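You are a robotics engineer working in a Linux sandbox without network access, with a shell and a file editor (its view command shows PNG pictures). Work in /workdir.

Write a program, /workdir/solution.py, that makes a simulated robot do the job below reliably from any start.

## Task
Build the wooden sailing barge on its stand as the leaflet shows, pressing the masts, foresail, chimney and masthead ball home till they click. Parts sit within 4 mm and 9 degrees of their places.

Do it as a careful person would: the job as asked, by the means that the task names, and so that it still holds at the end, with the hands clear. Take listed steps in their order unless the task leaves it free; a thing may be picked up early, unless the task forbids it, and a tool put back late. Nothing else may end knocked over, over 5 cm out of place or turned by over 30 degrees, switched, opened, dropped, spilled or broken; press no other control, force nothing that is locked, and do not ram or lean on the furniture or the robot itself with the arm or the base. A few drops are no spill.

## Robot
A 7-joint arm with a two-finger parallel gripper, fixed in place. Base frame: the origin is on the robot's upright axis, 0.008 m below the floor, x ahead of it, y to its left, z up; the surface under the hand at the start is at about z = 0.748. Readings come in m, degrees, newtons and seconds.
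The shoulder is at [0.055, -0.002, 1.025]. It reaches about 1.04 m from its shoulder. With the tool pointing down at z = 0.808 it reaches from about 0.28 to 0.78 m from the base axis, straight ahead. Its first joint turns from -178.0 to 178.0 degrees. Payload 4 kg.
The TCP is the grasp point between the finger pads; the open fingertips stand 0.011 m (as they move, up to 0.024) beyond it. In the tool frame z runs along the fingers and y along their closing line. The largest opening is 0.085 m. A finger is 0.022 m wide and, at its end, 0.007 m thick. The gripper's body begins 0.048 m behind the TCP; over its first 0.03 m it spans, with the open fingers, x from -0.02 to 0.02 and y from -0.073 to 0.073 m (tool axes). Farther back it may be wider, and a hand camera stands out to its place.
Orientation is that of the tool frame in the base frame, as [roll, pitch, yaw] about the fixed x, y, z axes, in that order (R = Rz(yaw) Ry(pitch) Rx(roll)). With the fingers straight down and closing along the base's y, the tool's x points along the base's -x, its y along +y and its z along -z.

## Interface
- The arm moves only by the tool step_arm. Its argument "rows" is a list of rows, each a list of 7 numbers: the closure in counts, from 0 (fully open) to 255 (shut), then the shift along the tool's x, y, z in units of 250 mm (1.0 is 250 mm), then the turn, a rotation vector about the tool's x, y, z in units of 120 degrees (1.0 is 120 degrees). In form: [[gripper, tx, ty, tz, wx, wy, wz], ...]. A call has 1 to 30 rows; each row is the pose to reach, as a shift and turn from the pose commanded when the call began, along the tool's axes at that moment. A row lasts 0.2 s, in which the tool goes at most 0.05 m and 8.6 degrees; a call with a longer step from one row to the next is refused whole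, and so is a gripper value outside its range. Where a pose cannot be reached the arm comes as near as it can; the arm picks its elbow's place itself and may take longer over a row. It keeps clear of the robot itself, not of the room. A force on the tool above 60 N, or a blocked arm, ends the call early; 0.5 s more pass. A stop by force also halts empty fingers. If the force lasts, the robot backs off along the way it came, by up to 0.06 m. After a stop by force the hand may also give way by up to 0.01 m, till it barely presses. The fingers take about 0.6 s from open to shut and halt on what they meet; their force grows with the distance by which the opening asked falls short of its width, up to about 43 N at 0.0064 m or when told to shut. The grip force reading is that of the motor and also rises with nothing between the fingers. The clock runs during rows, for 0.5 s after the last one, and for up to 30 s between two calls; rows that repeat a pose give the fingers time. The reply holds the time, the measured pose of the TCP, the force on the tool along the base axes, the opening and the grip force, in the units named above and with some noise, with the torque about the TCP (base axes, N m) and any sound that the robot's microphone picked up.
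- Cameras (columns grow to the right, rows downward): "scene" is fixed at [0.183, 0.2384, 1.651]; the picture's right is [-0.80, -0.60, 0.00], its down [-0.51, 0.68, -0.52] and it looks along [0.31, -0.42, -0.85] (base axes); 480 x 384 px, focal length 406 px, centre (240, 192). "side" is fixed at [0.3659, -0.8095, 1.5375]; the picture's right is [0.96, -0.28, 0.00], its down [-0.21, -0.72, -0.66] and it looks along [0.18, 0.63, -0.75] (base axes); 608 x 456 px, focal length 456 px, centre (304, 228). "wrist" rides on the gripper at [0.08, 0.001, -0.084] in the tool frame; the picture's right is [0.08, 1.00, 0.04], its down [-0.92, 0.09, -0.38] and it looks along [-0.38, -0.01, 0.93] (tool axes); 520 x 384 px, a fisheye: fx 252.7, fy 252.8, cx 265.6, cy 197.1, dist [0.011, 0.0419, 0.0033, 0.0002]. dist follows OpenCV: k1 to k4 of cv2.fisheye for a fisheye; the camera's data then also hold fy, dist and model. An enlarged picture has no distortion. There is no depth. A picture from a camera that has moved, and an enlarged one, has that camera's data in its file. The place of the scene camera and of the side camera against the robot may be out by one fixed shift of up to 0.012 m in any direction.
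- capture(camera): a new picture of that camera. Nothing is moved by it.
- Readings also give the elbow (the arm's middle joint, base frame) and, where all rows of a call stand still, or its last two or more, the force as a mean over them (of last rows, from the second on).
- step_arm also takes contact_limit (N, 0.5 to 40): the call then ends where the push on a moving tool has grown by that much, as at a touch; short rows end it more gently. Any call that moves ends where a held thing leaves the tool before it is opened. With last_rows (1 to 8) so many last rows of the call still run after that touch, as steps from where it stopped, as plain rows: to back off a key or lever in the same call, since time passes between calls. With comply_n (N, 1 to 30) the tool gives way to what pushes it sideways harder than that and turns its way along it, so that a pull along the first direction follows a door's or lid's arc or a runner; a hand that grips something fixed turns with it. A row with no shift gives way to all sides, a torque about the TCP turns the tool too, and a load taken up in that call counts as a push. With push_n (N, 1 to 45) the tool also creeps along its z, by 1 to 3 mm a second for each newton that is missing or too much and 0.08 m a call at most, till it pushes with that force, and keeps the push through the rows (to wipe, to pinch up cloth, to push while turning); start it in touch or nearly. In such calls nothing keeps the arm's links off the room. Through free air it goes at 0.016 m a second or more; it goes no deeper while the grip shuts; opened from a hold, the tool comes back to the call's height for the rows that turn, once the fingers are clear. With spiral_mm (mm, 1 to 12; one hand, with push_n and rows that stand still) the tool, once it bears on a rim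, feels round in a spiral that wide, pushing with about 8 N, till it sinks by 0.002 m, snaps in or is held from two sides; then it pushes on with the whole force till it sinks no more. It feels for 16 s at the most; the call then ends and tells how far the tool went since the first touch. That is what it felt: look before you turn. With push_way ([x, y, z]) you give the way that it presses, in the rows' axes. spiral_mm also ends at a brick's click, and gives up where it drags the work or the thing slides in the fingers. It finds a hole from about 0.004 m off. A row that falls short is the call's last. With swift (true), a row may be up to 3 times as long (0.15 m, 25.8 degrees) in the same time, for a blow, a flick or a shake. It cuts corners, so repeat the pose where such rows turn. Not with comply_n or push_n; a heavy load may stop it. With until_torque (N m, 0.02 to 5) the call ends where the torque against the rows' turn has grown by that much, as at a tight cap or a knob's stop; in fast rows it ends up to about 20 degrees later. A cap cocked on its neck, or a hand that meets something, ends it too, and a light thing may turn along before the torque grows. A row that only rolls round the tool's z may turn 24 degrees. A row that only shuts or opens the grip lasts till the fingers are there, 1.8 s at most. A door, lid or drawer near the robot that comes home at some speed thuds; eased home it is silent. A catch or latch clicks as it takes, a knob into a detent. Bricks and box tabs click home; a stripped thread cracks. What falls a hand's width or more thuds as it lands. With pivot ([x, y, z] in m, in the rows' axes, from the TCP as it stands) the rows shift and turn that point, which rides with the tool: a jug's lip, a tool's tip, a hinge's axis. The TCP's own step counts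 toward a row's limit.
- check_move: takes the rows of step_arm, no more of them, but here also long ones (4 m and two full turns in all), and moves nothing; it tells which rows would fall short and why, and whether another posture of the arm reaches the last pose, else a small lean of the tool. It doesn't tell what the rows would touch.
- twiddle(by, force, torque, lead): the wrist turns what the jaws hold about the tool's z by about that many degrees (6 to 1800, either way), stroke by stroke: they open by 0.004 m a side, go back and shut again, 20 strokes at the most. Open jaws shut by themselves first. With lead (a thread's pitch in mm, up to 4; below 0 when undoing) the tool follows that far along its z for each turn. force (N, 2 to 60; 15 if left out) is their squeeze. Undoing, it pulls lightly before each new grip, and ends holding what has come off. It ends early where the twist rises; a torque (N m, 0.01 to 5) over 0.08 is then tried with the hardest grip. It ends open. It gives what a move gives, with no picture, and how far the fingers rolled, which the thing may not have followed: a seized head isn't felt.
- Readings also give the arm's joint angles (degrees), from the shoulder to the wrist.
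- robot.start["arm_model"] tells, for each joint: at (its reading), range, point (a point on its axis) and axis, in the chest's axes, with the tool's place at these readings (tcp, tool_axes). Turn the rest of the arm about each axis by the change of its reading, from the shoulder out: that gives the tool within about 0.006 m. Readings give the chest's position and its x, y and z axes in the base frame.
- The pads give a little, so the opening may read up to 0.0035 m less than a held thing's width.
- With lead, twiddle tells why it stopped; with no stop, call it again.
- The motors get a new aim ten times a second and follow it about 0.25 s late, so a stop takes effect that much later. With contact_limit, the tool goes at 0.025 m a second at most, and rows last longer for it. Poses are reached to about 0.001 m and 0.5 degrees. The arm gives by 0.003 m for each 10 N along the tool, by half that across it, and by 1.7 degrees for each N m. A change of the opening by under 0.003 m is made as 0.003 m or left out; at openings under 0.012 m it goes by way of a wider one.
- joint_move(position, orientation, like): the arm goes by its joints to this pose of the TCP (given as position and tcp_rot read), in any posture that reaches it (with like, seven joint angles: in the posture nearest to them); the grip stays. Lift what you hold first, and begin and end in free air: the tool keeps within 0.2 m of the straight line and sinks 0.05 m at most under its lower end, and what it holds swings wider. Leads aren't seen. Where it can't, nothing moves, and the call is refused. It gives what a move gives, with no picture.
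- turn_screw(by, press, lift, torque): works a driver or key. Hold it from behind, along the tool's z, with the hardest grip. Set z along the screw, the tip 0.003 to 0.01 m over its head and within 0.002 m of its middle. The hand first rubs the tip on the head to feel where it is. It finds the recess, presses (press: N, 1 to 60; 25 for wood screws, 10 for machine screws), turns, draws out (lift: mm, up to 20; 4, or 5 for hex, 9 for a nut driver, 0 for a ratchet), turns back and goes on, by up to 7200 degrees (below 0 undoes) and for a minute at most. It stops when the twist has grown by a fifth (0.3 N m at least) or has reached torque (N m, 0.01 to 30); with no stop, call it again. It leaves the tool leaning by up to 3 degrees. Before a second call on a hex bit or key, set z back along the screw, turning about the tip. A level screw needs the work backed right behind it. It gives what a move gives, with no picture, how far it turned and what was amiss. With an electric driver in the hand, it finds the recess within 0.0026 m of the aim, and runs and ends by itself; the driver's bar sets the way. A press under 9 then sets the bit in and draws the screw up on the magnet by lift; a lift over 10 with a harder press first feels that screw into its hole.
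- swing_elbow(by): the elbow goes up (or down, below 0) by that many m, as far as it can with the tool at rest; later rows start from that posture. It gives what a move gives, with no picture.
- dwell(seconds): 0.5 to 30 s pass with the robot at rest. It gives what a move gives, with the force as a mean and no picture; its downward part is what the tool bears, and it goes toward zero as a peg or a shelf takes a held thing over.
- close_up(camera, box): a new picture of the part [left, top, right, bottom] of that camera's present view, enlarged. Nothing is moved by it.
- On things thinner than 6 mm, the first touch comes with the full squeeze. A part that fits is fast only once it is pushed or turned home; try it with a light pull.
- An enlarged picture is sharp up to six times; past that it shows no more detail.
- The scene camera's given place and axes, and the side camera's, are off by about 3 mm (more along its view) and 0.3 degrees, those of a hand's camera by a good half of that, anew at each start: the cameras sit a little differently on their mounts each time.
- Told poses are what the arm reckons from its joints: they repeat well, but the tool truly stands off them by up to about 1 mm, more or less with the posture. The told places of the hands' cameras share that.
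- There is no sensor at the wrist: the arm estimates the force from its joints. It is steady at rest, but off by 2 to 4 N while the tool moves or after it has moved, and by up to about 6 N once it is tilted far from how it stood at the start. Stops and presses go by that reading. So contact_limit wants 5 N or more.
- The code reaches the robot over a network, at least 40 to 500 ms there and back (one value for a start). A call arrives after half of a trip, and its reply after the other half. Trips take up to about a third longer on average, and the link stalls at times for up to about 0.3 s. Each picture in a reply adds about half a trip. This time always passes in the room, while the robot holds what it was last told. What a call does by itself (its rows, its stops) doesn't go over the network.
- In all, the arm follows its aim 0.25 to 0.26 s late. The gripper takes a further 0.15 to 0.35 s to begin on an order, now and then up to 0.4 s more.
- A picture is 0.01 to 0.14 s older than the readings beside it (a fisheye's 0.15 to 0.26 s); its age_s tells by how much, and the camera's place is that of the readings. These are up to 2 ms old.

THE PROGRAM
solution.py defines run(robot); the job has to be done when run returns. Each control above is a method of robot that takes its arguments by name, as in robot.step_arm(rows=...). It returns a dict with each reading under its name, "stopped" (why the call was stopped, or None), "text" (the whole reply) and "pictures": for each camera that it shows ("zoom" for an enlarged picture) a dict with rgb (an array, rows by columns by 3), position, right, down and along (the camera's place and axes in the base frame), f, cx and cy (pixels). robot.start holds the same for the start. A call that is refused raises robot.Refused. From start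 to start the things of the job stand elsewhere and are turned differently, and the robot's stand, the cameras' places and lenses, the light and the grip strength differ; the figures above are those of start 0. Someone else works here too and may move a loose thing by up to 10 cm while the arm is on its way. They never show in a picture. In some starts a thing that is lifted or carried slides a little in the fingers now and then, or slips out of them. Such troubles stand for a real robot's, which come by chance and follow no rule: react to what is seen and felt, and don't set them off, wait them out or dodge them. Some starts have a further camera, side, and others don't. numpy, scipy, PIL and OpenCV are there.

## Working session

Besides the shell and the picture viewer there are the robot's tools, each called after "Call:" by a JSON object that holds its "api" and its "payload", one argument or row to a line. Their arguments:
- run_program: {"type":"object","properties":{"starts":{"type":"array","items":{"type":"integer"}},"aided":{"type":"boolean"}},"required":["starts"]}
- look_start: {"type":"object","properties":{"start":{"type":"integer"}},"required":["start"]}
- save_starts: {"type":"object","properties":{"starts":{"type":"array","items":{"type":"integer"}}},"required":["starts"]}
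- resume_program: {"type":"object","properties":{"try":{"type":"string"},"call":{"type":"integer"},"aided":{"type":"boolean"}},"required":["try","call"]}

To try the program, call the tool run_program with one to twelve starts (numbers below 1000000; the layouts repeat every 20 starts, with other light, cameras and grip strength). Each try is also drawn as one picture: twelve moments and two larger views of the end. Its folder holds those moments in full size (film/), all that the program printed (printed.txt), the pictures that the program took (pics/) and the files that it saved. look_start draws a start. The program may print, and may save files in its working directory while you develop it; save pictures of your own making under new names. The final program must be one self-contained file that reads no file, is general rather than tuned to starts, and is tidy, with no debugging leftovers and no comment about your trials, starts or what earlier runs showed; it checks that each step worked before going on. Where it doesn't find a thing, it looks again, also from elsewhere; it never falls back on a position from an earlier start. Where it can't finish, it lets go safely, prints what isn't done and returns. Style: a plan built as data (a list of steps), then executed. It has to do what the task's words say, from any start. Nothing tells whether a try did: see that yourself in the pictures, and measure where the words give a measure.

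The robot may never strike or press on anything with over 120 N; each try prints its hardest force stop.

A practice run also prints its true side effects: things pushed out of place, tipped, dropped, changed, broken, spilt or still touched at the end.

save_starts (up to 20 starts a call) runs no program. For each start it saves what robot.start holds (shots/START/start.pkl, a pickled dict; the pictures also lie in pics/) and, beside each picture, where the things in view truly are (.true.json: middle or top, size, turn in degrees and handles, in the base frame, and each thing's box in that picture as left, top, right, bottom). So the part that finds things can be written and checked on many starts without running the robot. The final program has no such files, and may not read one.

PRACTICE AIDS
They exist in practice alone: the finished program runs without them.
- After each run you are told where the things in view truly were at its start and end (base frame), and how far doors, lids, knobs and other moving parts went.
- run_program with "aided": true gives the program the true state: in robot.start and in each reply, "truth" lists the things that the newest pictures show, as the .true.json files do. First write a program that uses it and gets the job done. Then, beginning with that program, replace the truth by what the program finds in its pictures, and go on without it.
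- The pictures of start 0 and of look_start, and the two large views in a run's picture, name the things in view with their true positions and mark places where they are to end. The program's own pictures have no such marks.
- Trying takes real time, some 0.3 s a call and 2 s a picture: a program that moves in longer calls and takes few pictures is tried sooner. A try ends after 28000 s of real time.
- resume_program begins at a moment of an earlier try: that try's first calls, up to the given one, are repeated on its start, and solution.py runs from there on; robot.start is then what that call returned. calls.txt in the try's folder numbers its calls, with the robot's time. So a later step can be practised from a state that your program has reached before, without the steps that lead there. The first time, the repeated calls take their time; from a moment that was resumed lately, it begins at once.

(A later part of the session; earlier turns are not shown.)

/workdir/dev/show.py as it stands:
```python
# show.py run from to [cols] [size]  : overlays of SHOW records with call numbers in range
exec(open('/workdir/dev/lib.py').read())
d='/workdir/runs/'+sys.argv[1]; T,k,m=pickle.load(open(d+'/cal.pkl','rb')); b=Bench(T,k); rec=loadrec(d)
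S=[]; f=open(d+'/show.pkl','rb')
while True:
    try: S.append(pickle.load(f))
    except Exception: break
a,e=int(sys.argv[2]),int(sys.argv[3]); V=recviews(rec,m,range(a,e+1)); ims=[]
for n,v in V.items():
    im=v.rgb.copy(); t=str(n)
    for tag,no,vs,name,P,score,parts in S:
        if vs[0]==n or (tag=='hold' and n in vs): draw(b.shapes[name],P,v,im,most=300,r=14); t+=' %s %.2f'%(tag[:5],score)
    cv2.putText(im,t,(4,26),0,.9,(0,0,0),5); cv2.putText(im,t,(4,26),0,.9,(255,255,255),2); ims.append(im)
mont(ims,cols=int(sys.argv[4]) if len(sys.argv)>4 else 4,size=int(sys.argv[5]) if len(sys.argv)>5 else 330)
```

Call:
{"api": "run_program", "payload": {
  "starts": [180,181,182,183,184,185,186,187,188,191,193,194]
}}

```text
start 180: the program ran to its end; ended at 1170 s after 676 calls; force stops 0; side effects: none; picture: runs/052_start180/film.png
truly, at the start (base frame, m): rudder middle [0.486, 0.137, 0.779], turned 163.0 degrees; leeboard middle [0.528, 0.157, 0.757], turned 70.0 degrees; leeboard middle [0.482, -0.187, 0.759], turned 12.0 degrees; deck cabin middle [0.552, -0.026, 0.773], turned 142.0 degrees; long hatch cover middle [0.504, -0.254, 0.771], turned -122.0 degrees; toy barrel middle [0.552, -0.318, 0.768], turned -142.0 degrees; toy barrel middle [0.509, -0.086, 0.768], turned 4.0 degrees; toy barrel middle [0.375, -0.384, 0.76], turned 22.0 degrees; toy barrel middle [0.377, -0.184, 0.76], turned 145.0 degrees; short hatch cover middle [0.373, -0.12, 0.762], turned -72.0 degrees; lifebuoy middle [0.503, -0.543, 0.754], turned -98.0 degrees; windlass middle [0.462, -0.335, 0.763], turned -119.0 degrees; topsail middle [0.775, -0.18, 0.771], turned -123.0 degrees; stove chimney middle [0.415, 0.106, 0.756], turned 18.0 degrees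; small mast middle [0.746, 0.077, 0.808], turned -89.0 degrees; main mast middle [0.755, -0.441, 0.842], turned -89.0 degrees
truly, at the end (base frame, m): rudder middle [0.669, -0.023, 0.8], turned -88.0 degrees; leeboard middle [0.631, -0.177, 0.8], turned -88.0 degrees; leeboard middle [0.715, -0.175, 0.8], turned -88.0 degrees; deck cabin middle [0.672, -0.106, 0.822], turned 92.0 degrees; long hatch cover middle [0.674, -0.176, 0.821], turned -88.0 degrees; toy barrel middle [0.674, -0.166, 0.833], turned 16.0 degrees; toy barrel middle [0.673, -0.142, 0.833], turned -138.0 degrees; toy barrel middle [0.675, -0.188, 0.833], turned -107.0 degrees; toy barrel middle [0.676, -0.21, 0.833], turned -30.0 degrees; short hatch cover middle [0.677, -0.275, 0.82], turned 91.0 degrees; lifebuoy middle [0.677, -0.275, 0.827], turned 63.0 degrees; windlass middle [0.678, -0.311, 0.816], turned -88.0 degrees; topsail middle [0.674, -0.201, 0.951], turned -88.0 degrees; stove chimney middle [0.672, -0.106, 0.84], turned 2.0 degrees; small mast middle [0.669, -0.044, 0.858], turned -88.0 degrees; main mast middle [0.674, -0.189, 0.893], turned -88.0 degrees
The barge is built.
calls 676 real 1873 cpu 183

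start 181: the program ran to its end; ended at 1201 s after 659 calls; force stops 0; side effects: none; picture: runs/052_start181/film.png
truly, at the start (base frame, m): rudder middle [0.602, 0.03, 0.774], turned 71.0 degrees; leeboard middle [0.522, 0.065, 0.757], turned -142.0 degrees; leeboard middle [0.593, -0.314, 0.76], turned 161.0 degrees; deck cabin middle [0.576, 0.19, 0.767], turned 114.0 degrees; long hatch cover middle [0.61, -0.075, 0.766], turned -134.0 degrees; toy barrel middle [0.51, -0.173, 0.754], turned 60.0 degrees; toy barrel middle [0.609, -0.243, 0.763], turned 174.0 degrees; toy barrel middle [0.409, -0.21, 0.754], turned -115.0 degrees; toy barrel middle [0.459, -0.108, 0.754], turned 104.0 degrees; short hatch cover middle [0.535, -0.245, 0.765], turned 39.0 degrees; lifebuoy middle [0.603, -0.382, 0.757], turned -87.0 degrees; windlass middle [0.509, -0.344, 0.758], turned 93.0 degrees; topsail middle [0.725, 0.126, 0.766], turned -161.0 degrees; stove chimney middle [0.526, 0.211, 0.75], turned -91.0 degrees; small mast middle [0.824, 0.167, 0.803], turned -92.0 degrees; main mast middle [0.802, -0.363, 0.838], turned -92.0 degrees
truly, at the end (base frame, m): rudder middle [0.741, 0.07, 0.795], turned -92.0 degrees; leeboard middle [0.692, -0.085, 0.795], turned -92.0 degrees; leeboard middle [0.778, -0.088, 0.795], turned -92.0 degrees; deck cabin middle [0.738, -0.015, 0.818], turned -92.0 degrees; long hatch cover middle [0.735, -0.088, 0.817], turned 88.0 degrees; toy barrel middle [0.736, -0.076, 0.829], turned -14.0 degrees; toy barrel middle [0.737, -0.054, 0.829], turned 43.0 degrees; toy barrel middle [0.735, -0.1, 0.829], turned -7.0 degrees; toy barrel middle [0.734, -0.122, 0.829], turned 161.0 degrees; short hatch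 cover middle [0.731, -0.187, 0.816], turned 88.0 degrees; lifebuoy middle [0.731, -0.187, 0.823], turned 178.0 degrees; windlass middle [0.73, -0.225, 0.812], turned -92.0 degrees; topsail middle [0.734, -0.113, 0.95], turned -92.0 degrees; stove chimney middle [0.738, -0.015, 0.837], turned 12.0 degrees; small mast middle [0.74, 0.048, 0.855], turned -92.0 degrees; main mast middle [0.734, -0.1, 0.89], turned -92.0 degrees
TROUBLE barrel it is no longer where it was
The barge is built.
calls 659 real 1840 cpu 175

start 182: the program ran to its end; ended at 1152 s after 536 calls; force stops 0; side effects: none; picture: runs/052_start182/film.png
truly, at the start (base frame, m): rudder middle [0.399, 0.256, 0.76], turned -87.0 degrees; leeboard middle [0.428, 0.22, 0.75], turned 93.0 degrees; leeboard middle [0.437, -0.287, 0.747], turned 111.0 degrees; deck cabin middle [0.483, 0.37, 0.754], turned 156.0 degrees; long hatch cover middle [0.445, 0.057, 0.761], turned 81.0 degrees; toy barrel middle [0.354, -0.06, 0.75], turned -6.0 degrees; toy barrel middle [0.426, -0.177, 0.747], turned -75.0 degrees; toy barrel middle [0.375, -0.181, 0.75], turned 167.0 degrees; toy barrel middle [0.374, 0.015, 0.75], turned 127.0 degrees; short hatch cover middle [0.426, -0.104, 0.757], turned -137.0 degrees; lifebuoy middle [0.365, 0.106, 0.743], turned 98.0 degrees; windlass middle [0.479, -0.355, 0.748], turned -60.0 degrees; topsail middle [0.737, 0.05, 0.76], turned -107.0 degrees; stove chimney middle [0.381, 0.191, 0.746], turned 40.0 degrees; small mast middle [0.702, 0.27, 0.797], turned -88.0 degrees; main mast middle [0.718, -0.241, 0.83], turned -88.0 degrees
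truly, at the end (base frame, m): rudder middle [0.264, 0.239, 0.746], turned 70.0 degrees; leeboard middle [0.283, 0.289, 0.747], turned -95.0 degrees; leeboard middle [0.676, 0.021, 0.789], turned -88.0 degrees; deck cabin middle [0.483, 0.37, 0.754], turned 156.0 degrees; long hatch cover middle [0.445, 0.057, 0.761], turned 81.0 degrees; toy barrel middle [0.354, -0.06, 0.75], turned -6.0 degrees; toy barrel middle [0.426, -0.177, 0.747], turned -75.0 degrees; toy barrel middle [0.375, -0.181, 0.75], turned 167.0 degrees; toy barrel middle [0.374, 0.015, 0.75], turned 127.0 degrees; short hatch cover middle [0.426, -0.104, 0.757], turned -137.0 degrees; lifebuoy middle [0.365, 0.106, 0.743], turned 98.0 degrees; windlass middle [0.479, -0.355, 0.748], turned -60.0 degrees; topsail middle [0.317, -0.282, 0.752], turned 0.0 degrees; stove chimney middle [0.381, 0.191, 0.746], turned 40.0 degrees; small mast middle [0.702, 0.27, 0.797], turned -88.0 degrees; main mast middle [0.718, -0.241, 0.83], turned -88.0 degrees
TROUBLE starboard leeboard there is no room to grasp it
TROUBLE starboard leeboard the fingers did not close on it squarely
TROUBLE starboard leeboard the fingers met something on their way
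TROUBLE starboard leeboard there is no room to grasp it
TROUBLE starboard leeboard there is no room to grasp it
TROUBLE starboard leeboard there is no room to grasp it
TROUBLE starboard leeboard there is no room to grasp it
TROUBLE starboard leeboard there is no room to grasp it
TROUBLE starboard leeboard there is no room to grasp it
TROUBLE starboard leeboard there is no room to grasp it
TROUBLE starboard leeboard there is no room to grasp it
TROUBLE starboard leeboard there is no room to grasp it
Stopped: there is no room to grasp it. Not done: starboard leeboard, rudder, windlass, short hatch cover, long hatch cover, deck cabin, barrel, barrel, barrel, barrel, lifebuoy, chimney, foresail, main mast, small mast, topsail, masthead ball.
calls 536 real 1885 cpu 528

start 183: the program ran to its end; ended at 1361 s after 671 calls; force stops 0; side effects: none; picture: runs/052_start183/film.png
truly, at the start (base frame, m): rudder middle [0.483, 0.179, 0.766], turned 77.0 degrees; leeboard middle [0.51, 0.304, 0.749], turned 59.0 degrees; leeboard middle [0.518, -0.375, 0.749], turned -29.0 degrees; deck cabin middle [0.562, 0.122, 0.768], turned -51.0 degrees; long hatch cover middle [0.483, 0.072, 0.763], turned 167.0 degrees; toy barrel middle [0.459, -0.02, 0.755], turned -35.0 degrees; toy barrel middle [0.604, -0.195, 0.764], turned 12.0 degrees; toy barrel middle [0.501, -0.025, 0.755], turned -66.0 degrees; toy barrel middle [0.656, -0.122, 0.764], turned -159.0 degrees; short hatch cover middle [0.64, -0.231, 0.766], turned 112.0 degrees; lifebuoy middle [0.435, -0.078, 0.749], turned 104.0 degrees; windlass middle [0.583, 0.013, 0.762], turned 2.0 degrees; topsail middle [0.645, 0.211, 0.766], turned -81.0 degrees; stove chimney middle [0.538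, 0.224, 0.76], turned -19.0 degrees; small mast middle [0.794, 0.258, 0.803], turned -89.0 degrees; main mast middle [0.801, -0.258, 0.837], turned -89.0 degrees
truly, at the end (base frame, m): rudder middle [0.72, 0.159, 0.795], turned -89.0 degrees; leeboard middle [0.681, 0.006, 0.795], turned -89.0 degrees; leeboard middle [0.764, 0.007, 0.795], turned -89.0 degrees; deck cabin middle [0.721, 0.076, 0.817], turned 91.0 degrees; long hatch cover middle [0.723, 0.005, 0.816], turned 91.0 degrees; toy barrel middle [0.722, 0.039, 0.828], turned 97.0 degrees; toy barrel middle [0.723, 0.016, 0.828], turned 46.0 degrees; toy barrel middle [0.723, -0.006, 0.828], turned -154.0 degrees; toy barrel middle [0.724, -0.028, 0.828], turned 167.0 degrees; short hatch cover middle [0.724, -0.092, 0.815], turned 91.0 degrees; lifebuoy middle [0.724, -0.092, 0.822], turned -60.0 degrees; windlass middle [0.725, -0.128, 0.811], turned 91.0 degrees; topsail middle [0.722, -0.019, 0.945], turned -89.0 degrees; stove chimney middle [0.721, 0.076, 0.835], turned 31.0 degrees; small mast middle [0.72, 0.137, 0.853], turned -89.0 degrees; main mast middle [0.722, -0.007, 0.887], turned -89.0 degrees
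The barge is built.
calls 671 real 2016 cpu 197

start 184: the program ran to its end; ended at 1178 s after 677 calls; force stops 0; side effects: none; picture: runs/052_start184/film.png
truly, at the start (base frame, m): rudder middle [0.557, 0.13, 0.772], turned -100.0 degrees; leeboard middle [0.593, 0.239, 0.758], turned 33.0 degrees; leeboard middle [0.401, -0.152, 0.746], turned -41.0 degrees; deck cabin middle [0.49, 0.07, 0.765], turned 169.0 degrees; long hatch cover middle [0.469, -0.064, 0.764], turned 158.0 degrees; toy barrel middle [0.407, 0.064, 0.752], turned 32.0 degrees; toy barrel middle [0.566, -0.329, 0.761], turned 50.0 degrees; toy barrel middle [0.61, -0.251, 0.761], turned 145.0 degrees; toy barrel middle [0.514, 0.004, 0.761], turned -23.0 degrees; short hatch cover middle [0.371, -0.256, 0.755], turned -15.0 degrees; lifebuoy middle [0.576, -0.419, 0.746], turned -106.0 degrees; windlass middle [0.479, -0.222, 0.759], turned -11.0 degrees; topsail middle [0.687, 0.218, 0.764], turned 53.0 degrees; stove chimney middle [0.443, 0.221, 0.748], turned -153.0 degrees; small mast middle [0.755, 0.201, 0.801], turned -92.0 degrees; main mast middle [0.74, -0.323, 0.835], turned -92.0 degrees
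truly, at the end (base frame, m): rudder middle [0.674, 0.103, 0.792], turned -91.0 degrees; leeboard middle [0.629, -0.051, 0.793], turned -91.0 degrees; leeboard middle [0.713, -0.053, 0.793], turned -91.0 degrees; deck cabin middle [0.673, 0.019, 0.815], turned -91.0 degrees; long hatch cover middle [0.671, -0.053, 0.814], turned -91.0 degrees; toy barrel middle [0.67, -0.087, 0.826], turned 101.0 degrees; toy barrel middle [0.671, -0.042, 0.826], turned -102.0 degrees; toy barrel middle [0.672, -0.02, 0.826], turned 65.0 degrees; toy barrel middle [0.671, -0.065, 0.826], turned -17.0 degrees; short hatch cover middle [0.67, -0.151, 0.813], turned -91.0 degrees; lifebuoy middle [0.67, -0.152, 0.82], turned 28.0 degrees; windlass middle [0.668, -0.188, 0.809], turned -91.0 degrees; topsail middle [0.671, -0.078, 0.946], turned -91.0 degrees; stove chimney middle [0.673, 0.019, 0.834], turned 159.0 degrees; small mast middle [0.674, 0.081, 0.852], turned -91.0 degrees; main mast middle [0.671, -0.065, 0.887], turned -91.0 degrees
TROUBLE barrel the fingers did not close on it squarely
TROUBLE barrel it is no longer where it was
The barge is built.
calls 677 real 1801 cpu 153

start 185: the program ran to its end; ended at 1433 s after 709 calls; force stops 0; side effects: none; picture: runs/052_start185/film.png
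truly, at the start (base frame, m): rudder middle [0.57, 0.086, 0.77], turned 114.0 degrees; leeboard middle [0.471, 0.098, 0.754], turned 89.0 degrees; leeboard middle [0.648, -0.365, 0.757], turned 27.0 degrees; deck cabin middle [0.534, 0.251, 0.76], turned -1.0 degrees; long hatch cover middle [0.393, -0.182, 0.754], turned 83.0 degrees; toy barrel middle [0.63, -0.005, 0.76], turned 50.0 degrees; toy barrel middle [0.494, -0.065, 0.751], turned 98.0 degrees; toy barrel middle [0.456, -0.122, 0.751], turned 122.0 degrees; toy barrel middle [0.531, -0.36, 0.751], turned -9.0 degrees; short hatch cover middle [0.541, -0.182, 0.762], turned 15.0 degrees; lifebuoy middle [0.6, -0.211, 0.754], turned -155.0 degrees; windlass middle [0.584, -0.462, 0.75], turned -113.0 degrees; topsail middle [0.696, 0.134, 0.762], turned 40.0 degrees; stove chimney middle [0.48, 0.194, 0.747], turned 6.0 degrees; small mast middle [0.764, 0.183, 0.799], turned -84.0 degrees; main mast middle [0.82, -0.325, 0.832], turned -84.0 degrees
truly, at the end (base frame, m): rudder middle [0.7, 0.078, 0.791], turned -83.0 degrees; leeboard middle [0.676, -0.077, 0.791], turned -83.0 degrees; leeboard middle [0.758, -0.067, 0.791], turned -83.0 degrees; deck cabin middle [0.71, -0.003, 0.813], turned -83.0 degrees; long hatch cover middle [0.717, -0.073, 0.811], turned -83.0 degrees; toy barrel middle [0.719, -0.085, 0.824], turned 142.0 degrees; toy barrel middle [0.717, -0.062, 0.824], turned 171.0 degrees; toy barrel middle [0.721, -0.107, 0.824], turned 90.0 degrees; toy barrel middle [0.714, -0.041, 0.824], turned -80.0 degrees; short hatch cover middle [0.729, -0.168, 0.811], turned 97.0 degrees; lifebuoy middle [0.729, -0.169, 0.818], turned 7.0 degrees; windlass middle [0.733, -0.205, 0.807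], turned -84.0 degrees; topsail middle [0.72, -0.097, 0.94], turned -83.0 degrees; stove chimney middle [0.71, -0.003, 0.831], turned 21.0 degrees; small mast middle [0.702, 0.057, 0.848], turned -83.0 degrees; main mast middle [0.719, -0.085, 0.882], turned -83.0 degrees
TROUBLE deck cabin the fingers did not close on it squarely
TROUBLE deck cabin it is no longer where it was
The barge is built.
calls 709 real 2072 cpu 228

start 186: the program ran to its end; ended at 1040 s after 654 calls; force stops 0; side effects: none; picture: runs/052_start186/film.png
truly, at the start (base frame, m): rudder middle [0.619, 0.151, 0.768], turned 12.0 degrees; leeboard middle [0.594, 0.07, 0.76], turned 5.0 degrees; leeboard middle [0.457, -0.386, 0.756], turned -18.0 degrees; deck cabin middle [0.511, 0.059, 0.767], turned 158.0 degrees; long hatch cover middle [0.449, -0.199, 0.763], turned 155.0 degrees; toy barrel middle [0.402, -0.111, 0.754], turned 49.0 degrees; toy barrel middle [0.415, -0.047, 0.754], turned 71.0 degrees; toy barrel middle [0.494, -0.337, 0.763], turned -44.0 degrees; toy barrel middle [0.533, -0.333, 0.763], turned -102.0 degrees; short hatch cover middle [0.592, -0.384, 0.765], turned -53.0 degrees; lifebuoy middle [0.472, -0.493, 0.748], turned -10.0 degrees; windlass middle [0.565, -0.446, 0.761], turned -56.0 degrees; topsail middle [0.686, 0.083, 0.766], turned 148.0 degrees; stove chimney middle [0.45, 0.185, 0.75], turned 65.0 degrees; small mast middle [0.76, 0.124, 0.803], turned -91.0 degrees; main mast middle [0.75, -0.401, 0.837], turned -91.0 degrees
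truly, at the end (base frame, m): rudder middle [0.681, 0.025, 0.795], turned -91.0 degrees; leeboard middle [0.636, -0.129, 0.795], turned -91.0 degrees; leeboard middle [0.721, -0.131, 0.795], turned -91.0 degrees; deck cabin middle [0.68, -0.059, 0.818], turned -91.0 degrees; long hatch cover middle [0.679, -0.131, 0.816], turned 89.0 degrees; toy barrel middle [0.679, -0.12, 0.829], turned 95.0 degrees; toy barrel middle [0.679, -0.143, 0.829], turned -171.0 degrees; toy barrel middle [0.678, -0.166, 0.829], turned -24.0 degrees; toy barrel middle [0.68, -0.098, 0.829], turned -42.0 degrees; short hatch cover middle [0.676, -0.23, 0.816], turned -91.0 degrees; lifebuoy middle [0.675, -0.23, 0.822], turned 133.0 degrees; windlass middle [0.675, -0.267, 0.811], turned -91.0 degrees; topsail middle [0.678, -0.156, 0.948], turned -91.0 degrees; stove chimney middle [0.68, -0.059, 0.836], turned 25.0 degrees; small mast middle [0.681, 0.003, 0.854], turned -91.0 degrees; main mast middle [0.678, -0.143, 0.889], turned -91.0 degrees
The barge is built.
calls 654 real 1498 cpu 114

start 187: the program ran to its end; ended at 1033 s after 603 calls; force stops 0; side effects: none; picture: runs/052_start187/film.png
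truly, at the start (base frame, m): rudder middle [0.536, 0.317, 0.778], turned 53.0 degrees; leeboard middle [0.56, 0.404, 0.761], turned -119.0 degrees; leeboard middle [0.558, -0.225, 0.765], turned 9.0 degrees; deck cabin middle [0.386, 0.216, 0.764], turned -36.0 degrees; long hatch cover middle [0.509, 0.082, 0.771], turned 104.0 degrees; toy barrel middle [0.584, 0.147, 0.768], turned -151.0 degrees; toy barrel middle [0.553, -0.124, 0.768], turned 70.0 degrees; toy barrel middle [0.468, 0.163, 0.759], turned -165.0 degrees; toy barrel middle [0.503, -0.012, 0.768], turned 177.0 degrees; short hatch cover middle [0.489, -0.31, 0.766], turned -13.0 degrees; lifebuoy middle [0.538, -0.064, 0.762], turned 4.0 degrees; windlass middle [0.496, -0.16, 0.766], turned 22.0 degrees; topsail middle [0.682, 0.292, 0.77], turned -155.0 degrees; stove chimney middle [0.627, 0.338, 0.764], turned -129.0 degrees; small mast middle [0.774, 0.295, 0.807], turned -93.0 degrees; main mast middle [0.748, -0.226, 0.842], turned -93.0 degrees
truly, at the end (base frame, m): rudder middle [0.69, 0.2, 0.799], turned -92.0 degrees; leeboard middle [0.642, 0.048, 0.799], turned -92.0 degrees; leeboard middle [0.727, 0.044, 0.799], turned -92.0 degrees; deck cabin middle [0.687, 0.117, 0.822], turned -92.0 degrees; long hatch cover middle [0.684, 0.046, 0.82], turned 88.0 degrees; toy barrel middle [0.684, 0.035, 0.833], turned 52.0 degrees; toy barrel middle [0.685, 0.058, 0.833], turned -79.0 degrees; toy barrel middle [0.686, 0.08, 0.833], turned 112.0 degrees; toy barrel middle [0.683, 0.012, 0.833], turned 34.0 degrees; short hatch cover middle [0.681, -0.054, 0.82], turned -92.0 degrees; lifebuoy middle [0.682, -0.054, 0.827], turned -25.0 degrees; windlass middle [0.68, -0.09, 0.816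], turned -92.0 degrees; topsail middle [0.682, 0.02, 0.952], turned -91.0 degrees; stove chimney middle [0.687, 0.117, 0.84], turned 28.0 degrees; small mast middle [0.689, 0.178, 0.858], turned -92.0 degrees; main mast middle [0.684, 0.033, 0.893], turned -92.0 degrees
The barge is built.
calls 603 real 1649 cpu 125

start 188: the program ran to its end; ended at 1336 s after 655 calls; force stops 0; side effects: none; picture: runs/052_start188/film.png
truly, at the start (base frame, m): rudder middle [0.671, 0.081, 0.763], turned -59.0 degrees; leeboard middle [0.491, 0.105, 0.741], turned -1.0 degrees; leeboard middle [0.59, -0.487, 0.75], turned -169.0 degrees; deck cabin middle [0.695, 0.158, 0.757], turned -131.0 degrees; long hatch cover middle [0.558, -0.066, 0.756], turned 161.0 degrees; toy barrel middle [0.535, -0.22, 0.753], turned 38.0 degrees; toy barrel middle [0.48, -0.222, 0.744], turned -179.0 degrees; toy barrel middle [0.567, -0.136, 0.753], turned 107.0 degrees; toy barrel middle [0.478, -0.199, 0.744], turned 90.0 degrees; short hatch cover middle [0.42, -0.42, 0.746], turned 96.0 degrees; lifebuoy middle [0.647, -0.371, 0.746], turned 45.0 degrees; windlass middle [0.439, -0.325, 0.742], turned -54.0 degrees; topsail middle [0.755, 0.115, 0.755], turned -1.0 degrees; stove chimney middle [0.577, 0.191, 0.748], turned 60.0 degrees; small mast middle [0.837, 0.132, 0.793], turned -94.0 degrees; main mast middle [0.799, -0.402, 0.828], turned -94.0 degrees
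truly, at the end (base frame, m): rudder middle [0.751, 0.036, 0.785], turned -94.0 degrees; leeboard middle [0.698, -0.119, 0.785], turned -94.0 degrees; leeboard middle [0.784, -0.125, 0.785], turned -94.0 degrees; deck cabin middle [0.746, -0.05, 0.808], turned 87.0 degrees; long hatch cover middle [0.741, -0.123, 0.807], turned 86.0 degrees; toy barrel middle [0.744, -0.088, 0.819], turned 93.0 degrees; toy barrel middle [0.74, -0.134, 0.819], turned -15.0 degrees; toy barrel middle [0.74, -0.158, 0.819], turned 167.0 degrees; toy barrel middle [0.742, -0.112, 0.819], turned 141.0 degrees; short hatch cover middle [0.734, -0.224, 0.806], turned -94.0 degrees; lifebuoy middle [0.735, -0.224, 0.813], turned 86.0 degrees; windlass middle [0.732, -0.261, 0.802], turned 86.0 degrees; topsail middle [0.739, -0.148, 0.941], turned -94.0 degrees; stove chimney middle [0.746, -0.05, 0.827], turned 12.0 degrees; small mast middle [0.75, 0.013, 0.845], turned -94.0 degrees; main mast middle [0.74, -0.135, 0.881], turned -94.0 degrees
The barge is built.
calls 655 real 2054 cpu 229

start 191: the program ran to its end; ended at 1408 s after 706 calls; force stops 0; side effects: none; picture: runs/052_start191/film.png
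truly, at the start (base frame, m): rudder middle [0.6, 0.193, 0.778], turned 29.0 degrees; leeboard middle [0.48, 0.147, 0.753], turned 167.0 degrees; leeboard middle [0.584, -0.313, 0.764], turned 10.0 degrees; deck cabin middle [0.518, 0.055, 0.769], turned 51.0 degrees; long hatch cover middle [0.459, -0.068, 0.762], turned -87.0 degrees; toy barrel middle [0.646, -0.063, 0.767], turned -130.0 degrees; toy barrel middle [0.658, -0.308, 0.767], turned 26.0 degrees; toy barrel middle [0.633, -0.099, 0.767], turned 32.0 degrees; toy barrel middle [0.576, -0.178, 0.767], turned 33.0 degrees; short hatch cover middle [0.591, -0.028, 0.77], turned 60.0 degrees; lifebuoy middle [0.613, -0.206, 0.761], turned 173.0 degrees; windlass middle [0.569, -0.463, 0.757], turned -162.0 degrees; topsail middle [0.732, 0.095, 0.77], turned 3.0 degrees; stove chimney middle [0.637, 0.098, 0.763], turned -173.0 degrees; small mast middle [0.802, 0.177, 0.807], turned -84.0 degrees; main mast middle [0.853, -0.339, 0.841], turned -84.0 degrees
truly, at the end (base frame, m): rudder middle [0.737, 0.072, 0.799], turned -84.0 degrees; leeboard middle [0.711, -0.085, 0.799], turned -85.0 degrees; leeboard middle [0.794, -0.077, 0.799], turned -84.0 degrees; deck cabin middle [0.744, -0.01, 0.821], turned 96.0 degrees; long hatch cover middle [0.752, -0.081, 0.82], turned 96.0 degrees; toy barrel middle [0.749, -0.047, 0.832], turned -96.0 degrees; toy barrel middle [0.756, -0.114, 0.832], turned 75.0 degrees; toy barrel middle [0.753, -0.093, 0.832], turned -163.0 degrees; toy barrel middle [0.751, -0.07, 0.832], turned -177.0 degrees; short hatch cover middle [0.762, -0.179, 0.819], turned -85.0 degrees; lifebuoy middle [0.761, -0.179, 0.826], turned 124.0 degrees; windlass middle [0.765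, -0.216, 0.815], turned 96.0 degrees; topsail middle [0.755, -0.106, 0.95], turned -84.0 degrees; stove chimney middle [0.744, -0.01, 0.839], turned 71.0 degrees; small mast middle [0.739, 0.05, 0.857], turned -84.0 degrees; main mast middle [0.753, -0.094, 0.892], turned -84.0 degrees
TROUBLE barrel the fingers did not close on it squarely
TROUBLE barrel it is no longer where it was
The barge is built.
calls 706 real 2100 cpu 179

start 193: the program ran to its end; ended at 1284 s after 667 calls; force stops 0; side effects: none; picture: runs/052_start193/film.png
truly, at the start (base frame, m): rudder middle [0.54, 0.343, 0.767], turned 161.0 degrees; leeboard middle [0.472, 0.471, 0.749], turned 33.0 degrees; leeboard middle [0.576, 0.102, 0.754], turned 7.0 degrees; deck cabin middle [0.391, 0.281, 0.752], turned -65.0 degrees; long hatch cover middle [0.449, 0.102, 0.751], turned 72.0 degrees; toy barrel middle [0.494, -0.049, 0.748], turned 80.0 degrees; toy barrel middle [0.559, 0.017, 0.756], turned 89.0 degrees; toy barrel middle [0.575, 0.225, 0.756], turned 179.0 degrees; toy barrel middle [0.586, -0.035, 0.756], turned -74.0 degrees; short hatch cover middle [0.68, -0.117, 0.759], turned 151.0 degrees; lifebuoy middle [0.571, 0.057, 0.75], turned -9.0 degrees; windlass middle [0.5, 0.259, 0.746], turned -163.0 degrees; topsail middle [0.7, 0.438, 0.759], turned -140.0 degrees; stove chimney middle [0.493, 0.359, 0.744], turned -157.0 degrees; small mast middle [0.769, 0.453, 0.795], turned -84.0 degrees; main mast middle [0.827, -0.059, 0.829], turned -84.0 degrees
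truly, at the end (base frame, m): rudder middle [0.703, 0.347, 0.787], turned -84.0 degrees; leeboard middle [0.68, 0.191, 0.788], turned -83.0 degrees; leeboard middle [0.762, 0.201, 0.788], turned -83.0 degrees; deck cabin middle [0.713, 0.265, 0.81], turned 97.0 degrees; long hatch cover middle [0.722, 0.196, 0.808], turned -83.0 degrees; toy barrel middle [0.726, 0.163, 0.821], turned 26.0 degrees; toy barrel middle [0.718, 0.229, 0.821], turned -34.0 degrees; toy barrel middle [0.721, 0.207, 0.821], turned 13.0 degrees; toy barrel middle [0.723, 0.185, 0.821], turned -61.0 degrees; short hatch cover middle [0.733, 0.098, 0.808], turned -83.0 degrees; lifebuoy middle [0.733, 0.099, 0.815], turned -128.0 degrees; windlass middle [0.738, 0.064, 0.804], turned 97.0 degrees; topsail middle [0.724, 0.171, 0.938], turned -83.0 degrees; stove chimney middle [0.713, 0.265, 0.828], turned 67.0 degrees; small mast middle [0.705, 0.326, 0.845], turned -83.0 degrees; main mast middle [0.723, 0.183, 0.88], turned -83.0 degrees
TROUBLE masthead ball the fingers did not close on it squarely
TROUBLE masthead ball it is no longer where it was
The barge is built.
calls 667 real 2083 cpu 220

start 194: the program ran to its end; ended at 1260 s after 763 calls; force stops 0; side effects: none; picture: runs/052_start194/film.png
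truly, at the start (base frame, m): rudder middle [0.512, 0.156, 0.766], turned 92.0 degrees; leeboard middle [0.493, 0.061, 0.749], turned 122.0 degrees; leeboard middle [0.476, -0.125, 0.749], turned -68.0 degrees; deck cabin middle [0.587, 0.043, 0.769], turned 172.0 degrees; long hatch cover middle [0.427, -0.285, 0.758], turned -91.0 degrees; toy barrel middle [0.598, -0.202, 0.764], turned -80.0 degrees; toy barrel middle [0.561, -0.115, 0.764], turned -135.0 degrees; toy barrel middle [0.528, -0.291, 0.764], turned -148.0 degrees; toy barrel middle [0.543, -0.165, 0.764], turned 163.0 degrees; short hatch cover middle [0.462, -0.388, 0.758], turned 77.0 degrees; lifebuoy middle [0.65, -0.393, 0.758], turned -7.0 degrees; windlass middle [0.529, -0.454, 0.753], turned -84.0 degrees; topsail middle [0.734, 0.151, 0.767], turned -132.0 degrees; stove chimney middle [0.629, 0.148, 0.76], turned 11.0 degrees; small mast middle [0.841, 0.153, 0.805], turned -95.0 degrees; main mast middle [0.797, -0.38, 0.84], turned -95.0 degrees
truly, at the end (base frame, m): rudder middle [0.755, 0.058, 0.796], turned -95.0 degrees; leeboard middle [0.699, -0.096, 0.796], turned -95.0 degrees; leeboard middle [0.785, -0.103, 0.797], turned -95.0 degrees; deck cabin middle [0.748, -0.027, 0.82], turned 85.0 degrees; long hatch cover middle [0.742, -0.101, 0.818], turned -95.0 degrees; toy barrel middle [0.74, -0.136, 0.831], turned -19.0 degrees; toy barrel middle [0.742, -0.113, 0.831], turned -88.0 degrees; toy barrel middle [0.746, -0.066, 0.831], turned 92.0 degrees; toy barrel middle [0.744, -0.089, 0.831], turned 175.0 degrees; short hatch cover middle [0.733, -0.201, 0.818], turned 85.0 degrees; lifebuoy middle [0.734, -0.202, 0.825], turned 10.0 degrees; windlass middle [0.731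, -0.239, 0.813], turned -95.0 degrees; topsail middle [0.741, -0.126, 0.953], turned -96.0 degrees; stove chimney middle [0.748, -0.027, 0.838], turned 24.0 degrees; small mast middle [0.753, 0.036, 0.856], turned -95.0 degrees; main mast middle [0.741, -0.113, 0.892], turned -95.0 degrees
TROUBLE long hatch cover it does not sit in the fingers as it should
The barge is built.
calls 763 real 1985 cpu 234
```

```bash
cd /workdir; grep -n "^search\|^recognise\|^take\|^point\|TROUBLE\|^STEP" runs/052_start182/log.txt | cut -c1-165 | head -52; grep -n "^search" runs/052_start182/log.txt | head -1 | tr ';' '\n' | grep -i "star\|rudder\|port\|missing"
```

```text
71:search masthead  1.00 [ 200. -159.  -40.] 0 ; deck cabi 0.96 [-379. -145.  -43.] 0 ; windlass 0.91 [ 359. -169.  -49.] 0 ; topsail 0.89 [-45. 105. -35.] 5 ; barre
75:recognise topsail 1 score 0.96 moved [ 0.1  -0.15 -0.39] axis 0.3 up [ 0.09 -0.    1.  ] other 0.00 vs truth 
79:recognise topsail 2 score 0.92 moved [-0.08  0.19  0.36] axis 0.5 up [ 0.1 -0.   1. ] other 0.52 vs truth 
80:take topsail cost 2.55 width 14.86 opening 26.86 polar [   1.  666.  786.    2.   -1. -108.] put [-44. 408. 777.  -2.   2.  44.] axis [ 0. -1. -0.] tip [-1.  0. 1
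97:STEP port leeboard
102:recognise port leeboard 1 score 0.81 moved [ 0.2  -0.3   0.02] axis 0.2 up [-0.37  0.    0.93] other 0.44 vs truth 
106:recognise port leeboard 2 score 0.82 moved [0.04 0.07 0.01] axis 0.1 up [-0.37  0.01  0.93] other 0.00 vs truth 
107:take port leeboard cost 2.34 width 24.26 opening 36.26 polar [-35. 447. 774.   0.   1. -34.] put [  0. 616. 827. -22.  -1.  91.] axis [0. 1. 0.] tip [0. 4. 9.]
142:STEP starboard leeboard
145:recognise starboard leeboard 1 score 0.76 moved [0.36 0.01 0.02] axis 2.3 up [-0.18 -0.71  0.68] other 0.00 vs truth 
146:point 22.35 [ 29. 445. 792.   0.   0.  38.] [-35. -30.  -9.] shift [20. 46.  0.]
155:TROUBLE starboard leeboard there is no room to grasp it
160:recognise starboard leeboard 1 score 0.80 moved [-35.07  12.25  -3.53] axis 40.4 up [ 0.16 -0.99  0.06] other 0.63 vs truth 
164:recognise starboard leeboard 2 score 0.83 moved [ 0.4   0.12 -0.1 ] axis 3.3 up [ 0.15 -0.99 -0.  ] other 0.00 vs truth 
165:take starboard leeboard cost 9.74 width 20.53 opening 32.53 polar [ 32. 422. 778.   0.  -3. -98.] put [ 50. 354. 772. -33.  -5.  18.] axis [-0.3  0.   0.9] tip [
185:recognise starboard leeboard 1 score 0.64 moved [-0.72  0.06 -0.86] axis 0.2 up [ 0.   -0.81  0.59] other 0.00 vs truth 
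189:recognise starboard leeboard 2 score 0.43 moved [2.7  3.87 0.12] axis 0.4 up [ 0.   -0.81  0.58] other 0.00 vs truth 
190:take starboard leeboard cost 3.07 width 16.76 opening 28.76 polar [ 43. 337. 766.  39.   2. -88.] put [ -1. 535. 828.   1. -15.   3.] axis [1. 0. 0.] tip [0. 4. 
197:TROUBLE starboard leeboard the fingers did not close on it squarely
202:recognise starboard leeboard 1 score 0.92 moved [-22.77  17.8    1.85] axis 42.8 up [-0.37 -0.    0.93] other 0.45 vs truth 
205:recognise starboard leeboard 2 score 0.84 moved [ 0.59 -0.24  0.76] axis 0.6 up [-0.38 -0.01  0.93] other 0.00 vs truth 
206:take starboard leeboard cost 2.35 width 24.26 opening 36.26 polar [ 50. 339. 773.   0.   1.  35.] put [ -0. 533. 826. -22.  -1.  92.] axis [0. 1. 0.] tip [ 1. -4
213:TROUBLE starboard leeboard the fingers met something on their way
299:search masthead  1.00 [ 201. -160.  -40.] 0 ; deck cabi 0.95 [-379. -145.  -43.] 0 ; starboard 0.92 [-303. -350.  -50.] 21 ; barrel 0.88 [  55. -289.  -47.] 0 ; 
304:recognise starboard leeboard 1 score 0.83 moved [ 0.5  -1.18  0.  ] axis 0.2 up [-0.37 -0.    0.93] other 0.00 vs truth 
305:point 5.06 [ 51. 376. 783.   0.   0.  62.] [-37.  10.   4.] shift [-18.  47.   0.]
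315:TROUBLE starboard leeboard there is no room to grasp it
320:recognise starboard leeboard 1 score 0.89 moved [-39.29 -15.76   0.05] axis 0.4 up [-0.37  0.    0.93] other 0.59 vs truth 
321:point 5.06 [ 51. 376. 783.   0.   0.  61.] [-37.  10.   4.] shift [-18.  47.   0.]
330:TROUBLE starboard leeboard there is no room to grasp it
334:recognise starboard leeboard 1 score 0.81 moved [-39.   -16.38   0.54] axis 0.5 up [-0.37 -0.01  0.93] other 0.58 vs truth 
335:point 5.06 [ 51. 376. 784.   0.   0.  61.] [-37.  10.   4.] shift [-18.  47.   0.]
344:TROUBLE starboard leeboard there is no room to grasp it
428:search masthead  0.99 [ 200. -159.  -40.] 0 ; deck cabi 0.98 [-379. -144.  -43.] 0 ; starboard 0.91 [-303. -350.  -50.] 21 ; windlass 0.89 [ 359. -170.  -49.] 0 
433:recognise starboard leeboard 1 score 0.84 moved [ 0.41 -1.51 -0.01] axis 0.1 up [-0.37 -0.    0.93] other 0.00 vs truth 
434:point 5.06 [ 51. 376. 783.   0.   0.  62.] [-37.  10.   4.] shift [-18.  47.   0.]
444:TROUBLE starboard leeboard there is no room to grasp it
449:recognise starboard leeboard 1 score 0.84 moved [-39.79 -16.01   0.05] axis 0.5 up [-0.37  0.01  0.93] other 0.56 vs truth 
450:point 5.06 [ 51. 376. 783.   0.   0.  61.] [-37.  10.   4.] shift [-18.  47.   0.]
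459:TROUBLE starboard leeboard there is no room to grasp it
463:recognise starboard leeboard 1 score 0.91 moved [-39.11 -16.35  -0.01] axis 0.4 up [-0.37 -0.    0.93] other 0.57 vs truth 
464:point 5.06 [ 51. 375. 783.   0.   0.  61.] [-37.  10.   4.] shift [-18.  47.   0.]
473:TROUBLE starboard leeboard there is no room to grasp it
568:search masthead  1.00 [ 200. -160.  -40.] 0 ; deck cabi 0.98 [-379. -144.  -43.] 0 ; barrel 0.93 [  56. -289.  -47.] 0 ; windlass 0.90 [ 359. -170.  -49.] 0 ; st
573:recognise starboard leeboard 1 score 0.84 moved [ 0.38 -1.26 -0.01] axis 0.2 up [-0.37 -0.    0.93] other 0.00 vs truth 
574:point 5.06 [ 51. 376. 783.   0.   0.  62.] [-37.  10.   4.] shift [-18.  47.   0.]
584:TROUBLE starboard leeboard there is no room to grasp it
589:recognise starboard leeboard 1 score 0.83 moved [-40.05 -16.32   0.64] axis 0.1 up [-0.37 -0.    0.93] other 0.46 vs truth 
590:point 5.06 [ 51. 376. 784.   0.   0.  61.] [-37.  10.   4.] shift [-18.  47.   0.]
599:TROUBLE starboard leeboard there is no room to grasp it
603:recognise starboard leeboard 1 score 0.83 moved [-39.48 -15.86  -0.04] axis 0.1 up [-0.37 -0.01  0.93] other 0.54 vs truth 
604:point 5.06 [ 51. 376. 784.   0.   0.  61.] [-37.  10.   4.] shift [-18.  47.   0.]
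 port leeb 0.85 [ 288. -210.  -50.] 21 
 rudder 0.84 [-264. -234.  -37.] 0 
 starboard 0.84 [-228. -205.  -46.] 49 
 missing []
```

```bash
cd /workdir && sed -n '165,184p;190,213p;305,314p' runs/052_start182/log.txt | sed 's/mean force.*//' | cut -c1-175 | grep -v close_up; python3 dev/show.py 052_start182 104 160 6 250
```

```text
take starboard leeboard cost 9.74 width 20.53 opening 32.53 polar [ 32. 422. 778.   0.  -3. -98.] put [ 50. 354. 772. -33.  -5.  18.] axis [-0.3  0.   0.9] tip [-22.  -9.  -0.
  #134 step_arm 3  t 279.50 [420.4 221.6 823.5] F [-0.1, -1.0, 2.3] op 32.8 j [48, 34, 27, 110, -26, 42, -72] 
  #135 step_arm 3  t 280.70 [417.2 222.8 807.5] F [-0.3, -1.6, 0.4] op 32.8 j [50, 35, 26, 114, -27, 34, -72] 
  #136 step_arm 12 {'contact_limit': 6} t 283.70 [417.9 223.9 777.8] F [-1.3, -2.1, 0.0] op 32.8 j [47, 38, 23, 115, -30, 29, -69] 
  #137 step_arm 3  t 285.40 [418.  223.9 777.9] F [-1.3, -1.9, 0.2] op 21.6 j [47, 38, 23, 115, -30, 29, -69] 
  #138 step_arm 5  t 287.00 [418.4 224.4 789.5] F [-1.8, -0.8, -1.2] op 21.6 j [48, 37, 24, 114, -29, 31, -70] 
  #139 step_arm 4  t 288.40 [418.2 223.8 809.5] F [0.0, -0.9, -0.6] op 21.6 j [50, 34, 26, 114, -27, 34, -72] 
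watch [0. 0. 0.]
hold starboard leeboard [0.63, 0.74] [131, 88] 0.79 slid [ 1.26 -0.01 -0.31] turned [0.52 0.76 0.28] vs truth 
  #143 step_arm 23  t 295.20 [286.8 269.5 810.5] F [-0.7, -2.6, 0.2] op 21.6 j [92, 39, 20, 121, 33, 39, -35] 
  #144 step_arm 16 {'contact_limit': 6} t 298.90 [286.8 269.3 774. ] F [0.2, -1.9, 0.1] op 21.6 j [92, 44, 21, 121, 34, 33, -39] stopped in row 15: the force on the tool chang
  #145 step_arm 4 {'contact_limit': 9} t 300.30 [286.9 268.9 773.2] F [-0.7, -2.0, 6.6] op 21.6 j [92, 45, 21, 122, 34, 32, -40] 
  #146 step_arm 3  t 302.30 [286.9 268.9 773.3] F [0.1, -1.9, -0.2] op 32.8 j [93, 45, 21, 122, 34, 32, -40] 
  #147 step_arm 5  t 303.90 [265.5 283.6 807.7] F [0.8, -2.4, -2.1] op 32.8 j [94, 40, 18, 119, 31, 41, -37] 
  #148 step_arm 3  t 305.90 [265.5 283.5 807.6] F [0.8, -2.4, -2.1] op 85.3 j [94, 40, 18, 119, 31, 41, -37] 
  #149 step_arm 16  t 309.70 [323.2 202.2 859.2] F [-1.1, -0.2, 1.1] op 85.3 j [11, 28, -9, 117, -23, 50, 60] 
take starboard leeboard cost 3.07 width 16.76 opening 28.76 polar [ 43. 337. 766.  39.   2. -88.] put [ -1. 535. 828.   1. -15.   3.] axis [1. 0. 0.] tip [0. 4. 9.]
  #154 step_arm 3  t 318.20 [324.7 205.7 800.6] F [-0.4, -1.2, 0.4] op 28.4 j [18, 44, 13, 115, -46, 60, -15] 
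  #155 step_arm 3  t 319.40 [321.5 215.5 789.1] F [-0.2, -1.2, 0.9] op 28.4 j [19, 45, 12, 115, -47, 59, -14] 
  #156 step_arm 13 {'contact_limit': 6} t 322.60 [307.2 229.4 766. ] F [0.4, -2.5, 0.6] op 28.4 j [20, 48, 10, 117, -51, 54, -12] 
  #157 step_arm 3  t 324.20 [307.2 229.4 766. ] F [0.6, -2.5, 0.5] op 0.0 j [20, 48, 10, 117, -51, 54, -12] 
  #158 step_arm 3  t 325.80 [307.2 229.4 766.1] F [0.6, -2.5, 0.5] op 28.8 j [20, 48, 10, 117, -51, 54, -12] 
  #159 step_arm 5  t 327.30 [327.7 209.  800.5] F [-0.4, -0.8, -0.6] op 28.8 j [18, 44, 12, 114, -46, 61, -16] 
TROUBLE starboard leeboard the fingers did not close on it squarely
  #160 step_arm 3  t 329.30 [327.8 209.  800.5] F [-0.3, -0.7, -0.7] op 85.3 j [18, 44, 12, 114, -46, 61, -16] 
  #161 step_arm 8  t 331.50 [321.3 257.6 876.2] F [-0.5, -1.5, 0.9] op 85.3 j [35, 28, 13, 113, -35, 57, -33] 
recognise starboard leeboard 1 score 0.92 moved [-22.77  17.8    1.85] axis 42.8 up [-0.37 -0.    0.93] other 0.45 vs truth 
  #164 step_arm 22  t 337.60 [279.  257.7 817.3] F [-0.4, -1.3, 0.2] op 85.3 j [46, 27, -5, 124, 5, 30, 30] 
recognise starboard leeboard 2 score 0.84 moved [ 0.59 -0.24  0.76] axis 0.6 up [-0.38 -0.01  0.93] other 0.00 vs truth 
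take starboard leeboard cost 2.35 width 24.26 opening 36.26 polar [ 50. 339. 773.   0.   1.  35.] put [ -0. 533. 826. -22.  -1.  92.] axis [0. 1. 0.] tip [ 1. -4.  8.]
  #166 step_arm 3  t 340.10 [278.9 257.7 817.2] F [-0.4, -1.3, 0.2] op 36.4 j [46, 27, -5, 124, 5, 30, 30] 
  #167 step_arm 3  t 341.30 [279.8 257.5 802.8] F [-0.4, -1.3, 0.9] op 36.4 j [45, 29, -6, 125, 5, 27, 30] 
  #168 step_arm 12 {'contact_limit': 6} t 344.10 [279.5 257.5 777.8] F [-1.1, -0.4, 0.2] op 36.4 j [45, 33, -5, 126, 6, 23, 30] stopped in row 11: the force on the tool change
  #169 step_arm 4 {'contact_limit': 9} t 345.30 [279.6 257.5 777.8] F [-0.4, -1.0, 0.5] op 36.4 j [45, 33, -5, 126, 6, 23, 30] stopped in row 3: the force on the tool changed 
  #170 step_arm 4 {'contact_limit': 12} t 346.70 [279.9 257.3 777.7] F [-0.5, -2.1, 1.0] op 36.4 j [45, 33, -5, 126, 6, 22, 30] 
  #171 step_arm 4  t 348.10 [279.8 258.2 818.2] F [-0.7, -2.5, -0.2] op 36.4 j [44, 27, -7, 124, 5, 30, 31] 
TROUBLE starboard leeboard the fingers met something on their way
point 5.06 [ 51. 376. 783.   0.   0.  62.] [-37.  10.   4.] shift [-18.  47.   0.]
  #259 swing_elbow 0 {'by': 0.3} t 513.60 [195.1 307.6 844.4] F [-1.6, -1.6, -1.4] op 85.3 j [75, 30, -19, 123, 48, 50, -131] out of reach, approached as far as the arm can: r
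  #260 step_arm 5  t 515.10 [195.2 307.6 844.2] F [-1.6, -1.6, -1.3] op 85.3 j [75, 30, -19, 123, 48, 50, -131] 
  #261 step_arm 3  t 517.30 [195.2 307.6 844.3] F [-1.6, -1.6, -1.2] op 0.0 j [75, 30, -19, 123, 48, 50, -131] 
  #262 step_arm 24  t 522.70 [296.2 291.8 808.1] F [-1.5, -1.0, 1.0] op 0.0 j [15, 43, -53, 117, 50, 46, 13] 
  #263 step_arm 11 {'contact_limit': 6} t 525.50 [296.7 292.1 782.1] F [-1.3, -1.4, -0.2] op 0.0 j [18, 46, -49, 118, 54, 42, 10] 
  #264 step_arm 5 {'push_n': 6} t 527.10 [297.1 291.1 771.4] F [-2.2, -0.6, 0.3] op 0.0 j [18, 47, -48, 119, 56, 40, 9] 
  #265 step_arm 8 {'push_n': 4} t 529.30 [297.  291.8 765.5] F [-1.9, -0.4, 0.4] op 0.0 j [19, 47, -47, 119, 57, 40, 8] 
  #266 step_arm 15 {'contact_limit': 8} t 532.80 [342.8 310.9 765.6] F [-0.9, -2.1, 0.3] op 0.0 j [17, 51, -48, 110, 54, 45, 16] 
  #267 step_arm 8  t 535.00 [343.1 311.4 810.5] F [-2.1, -1.6, -0.5] op 0.0 j [14, 46, -52, 109, 48, 50, 21] 
```

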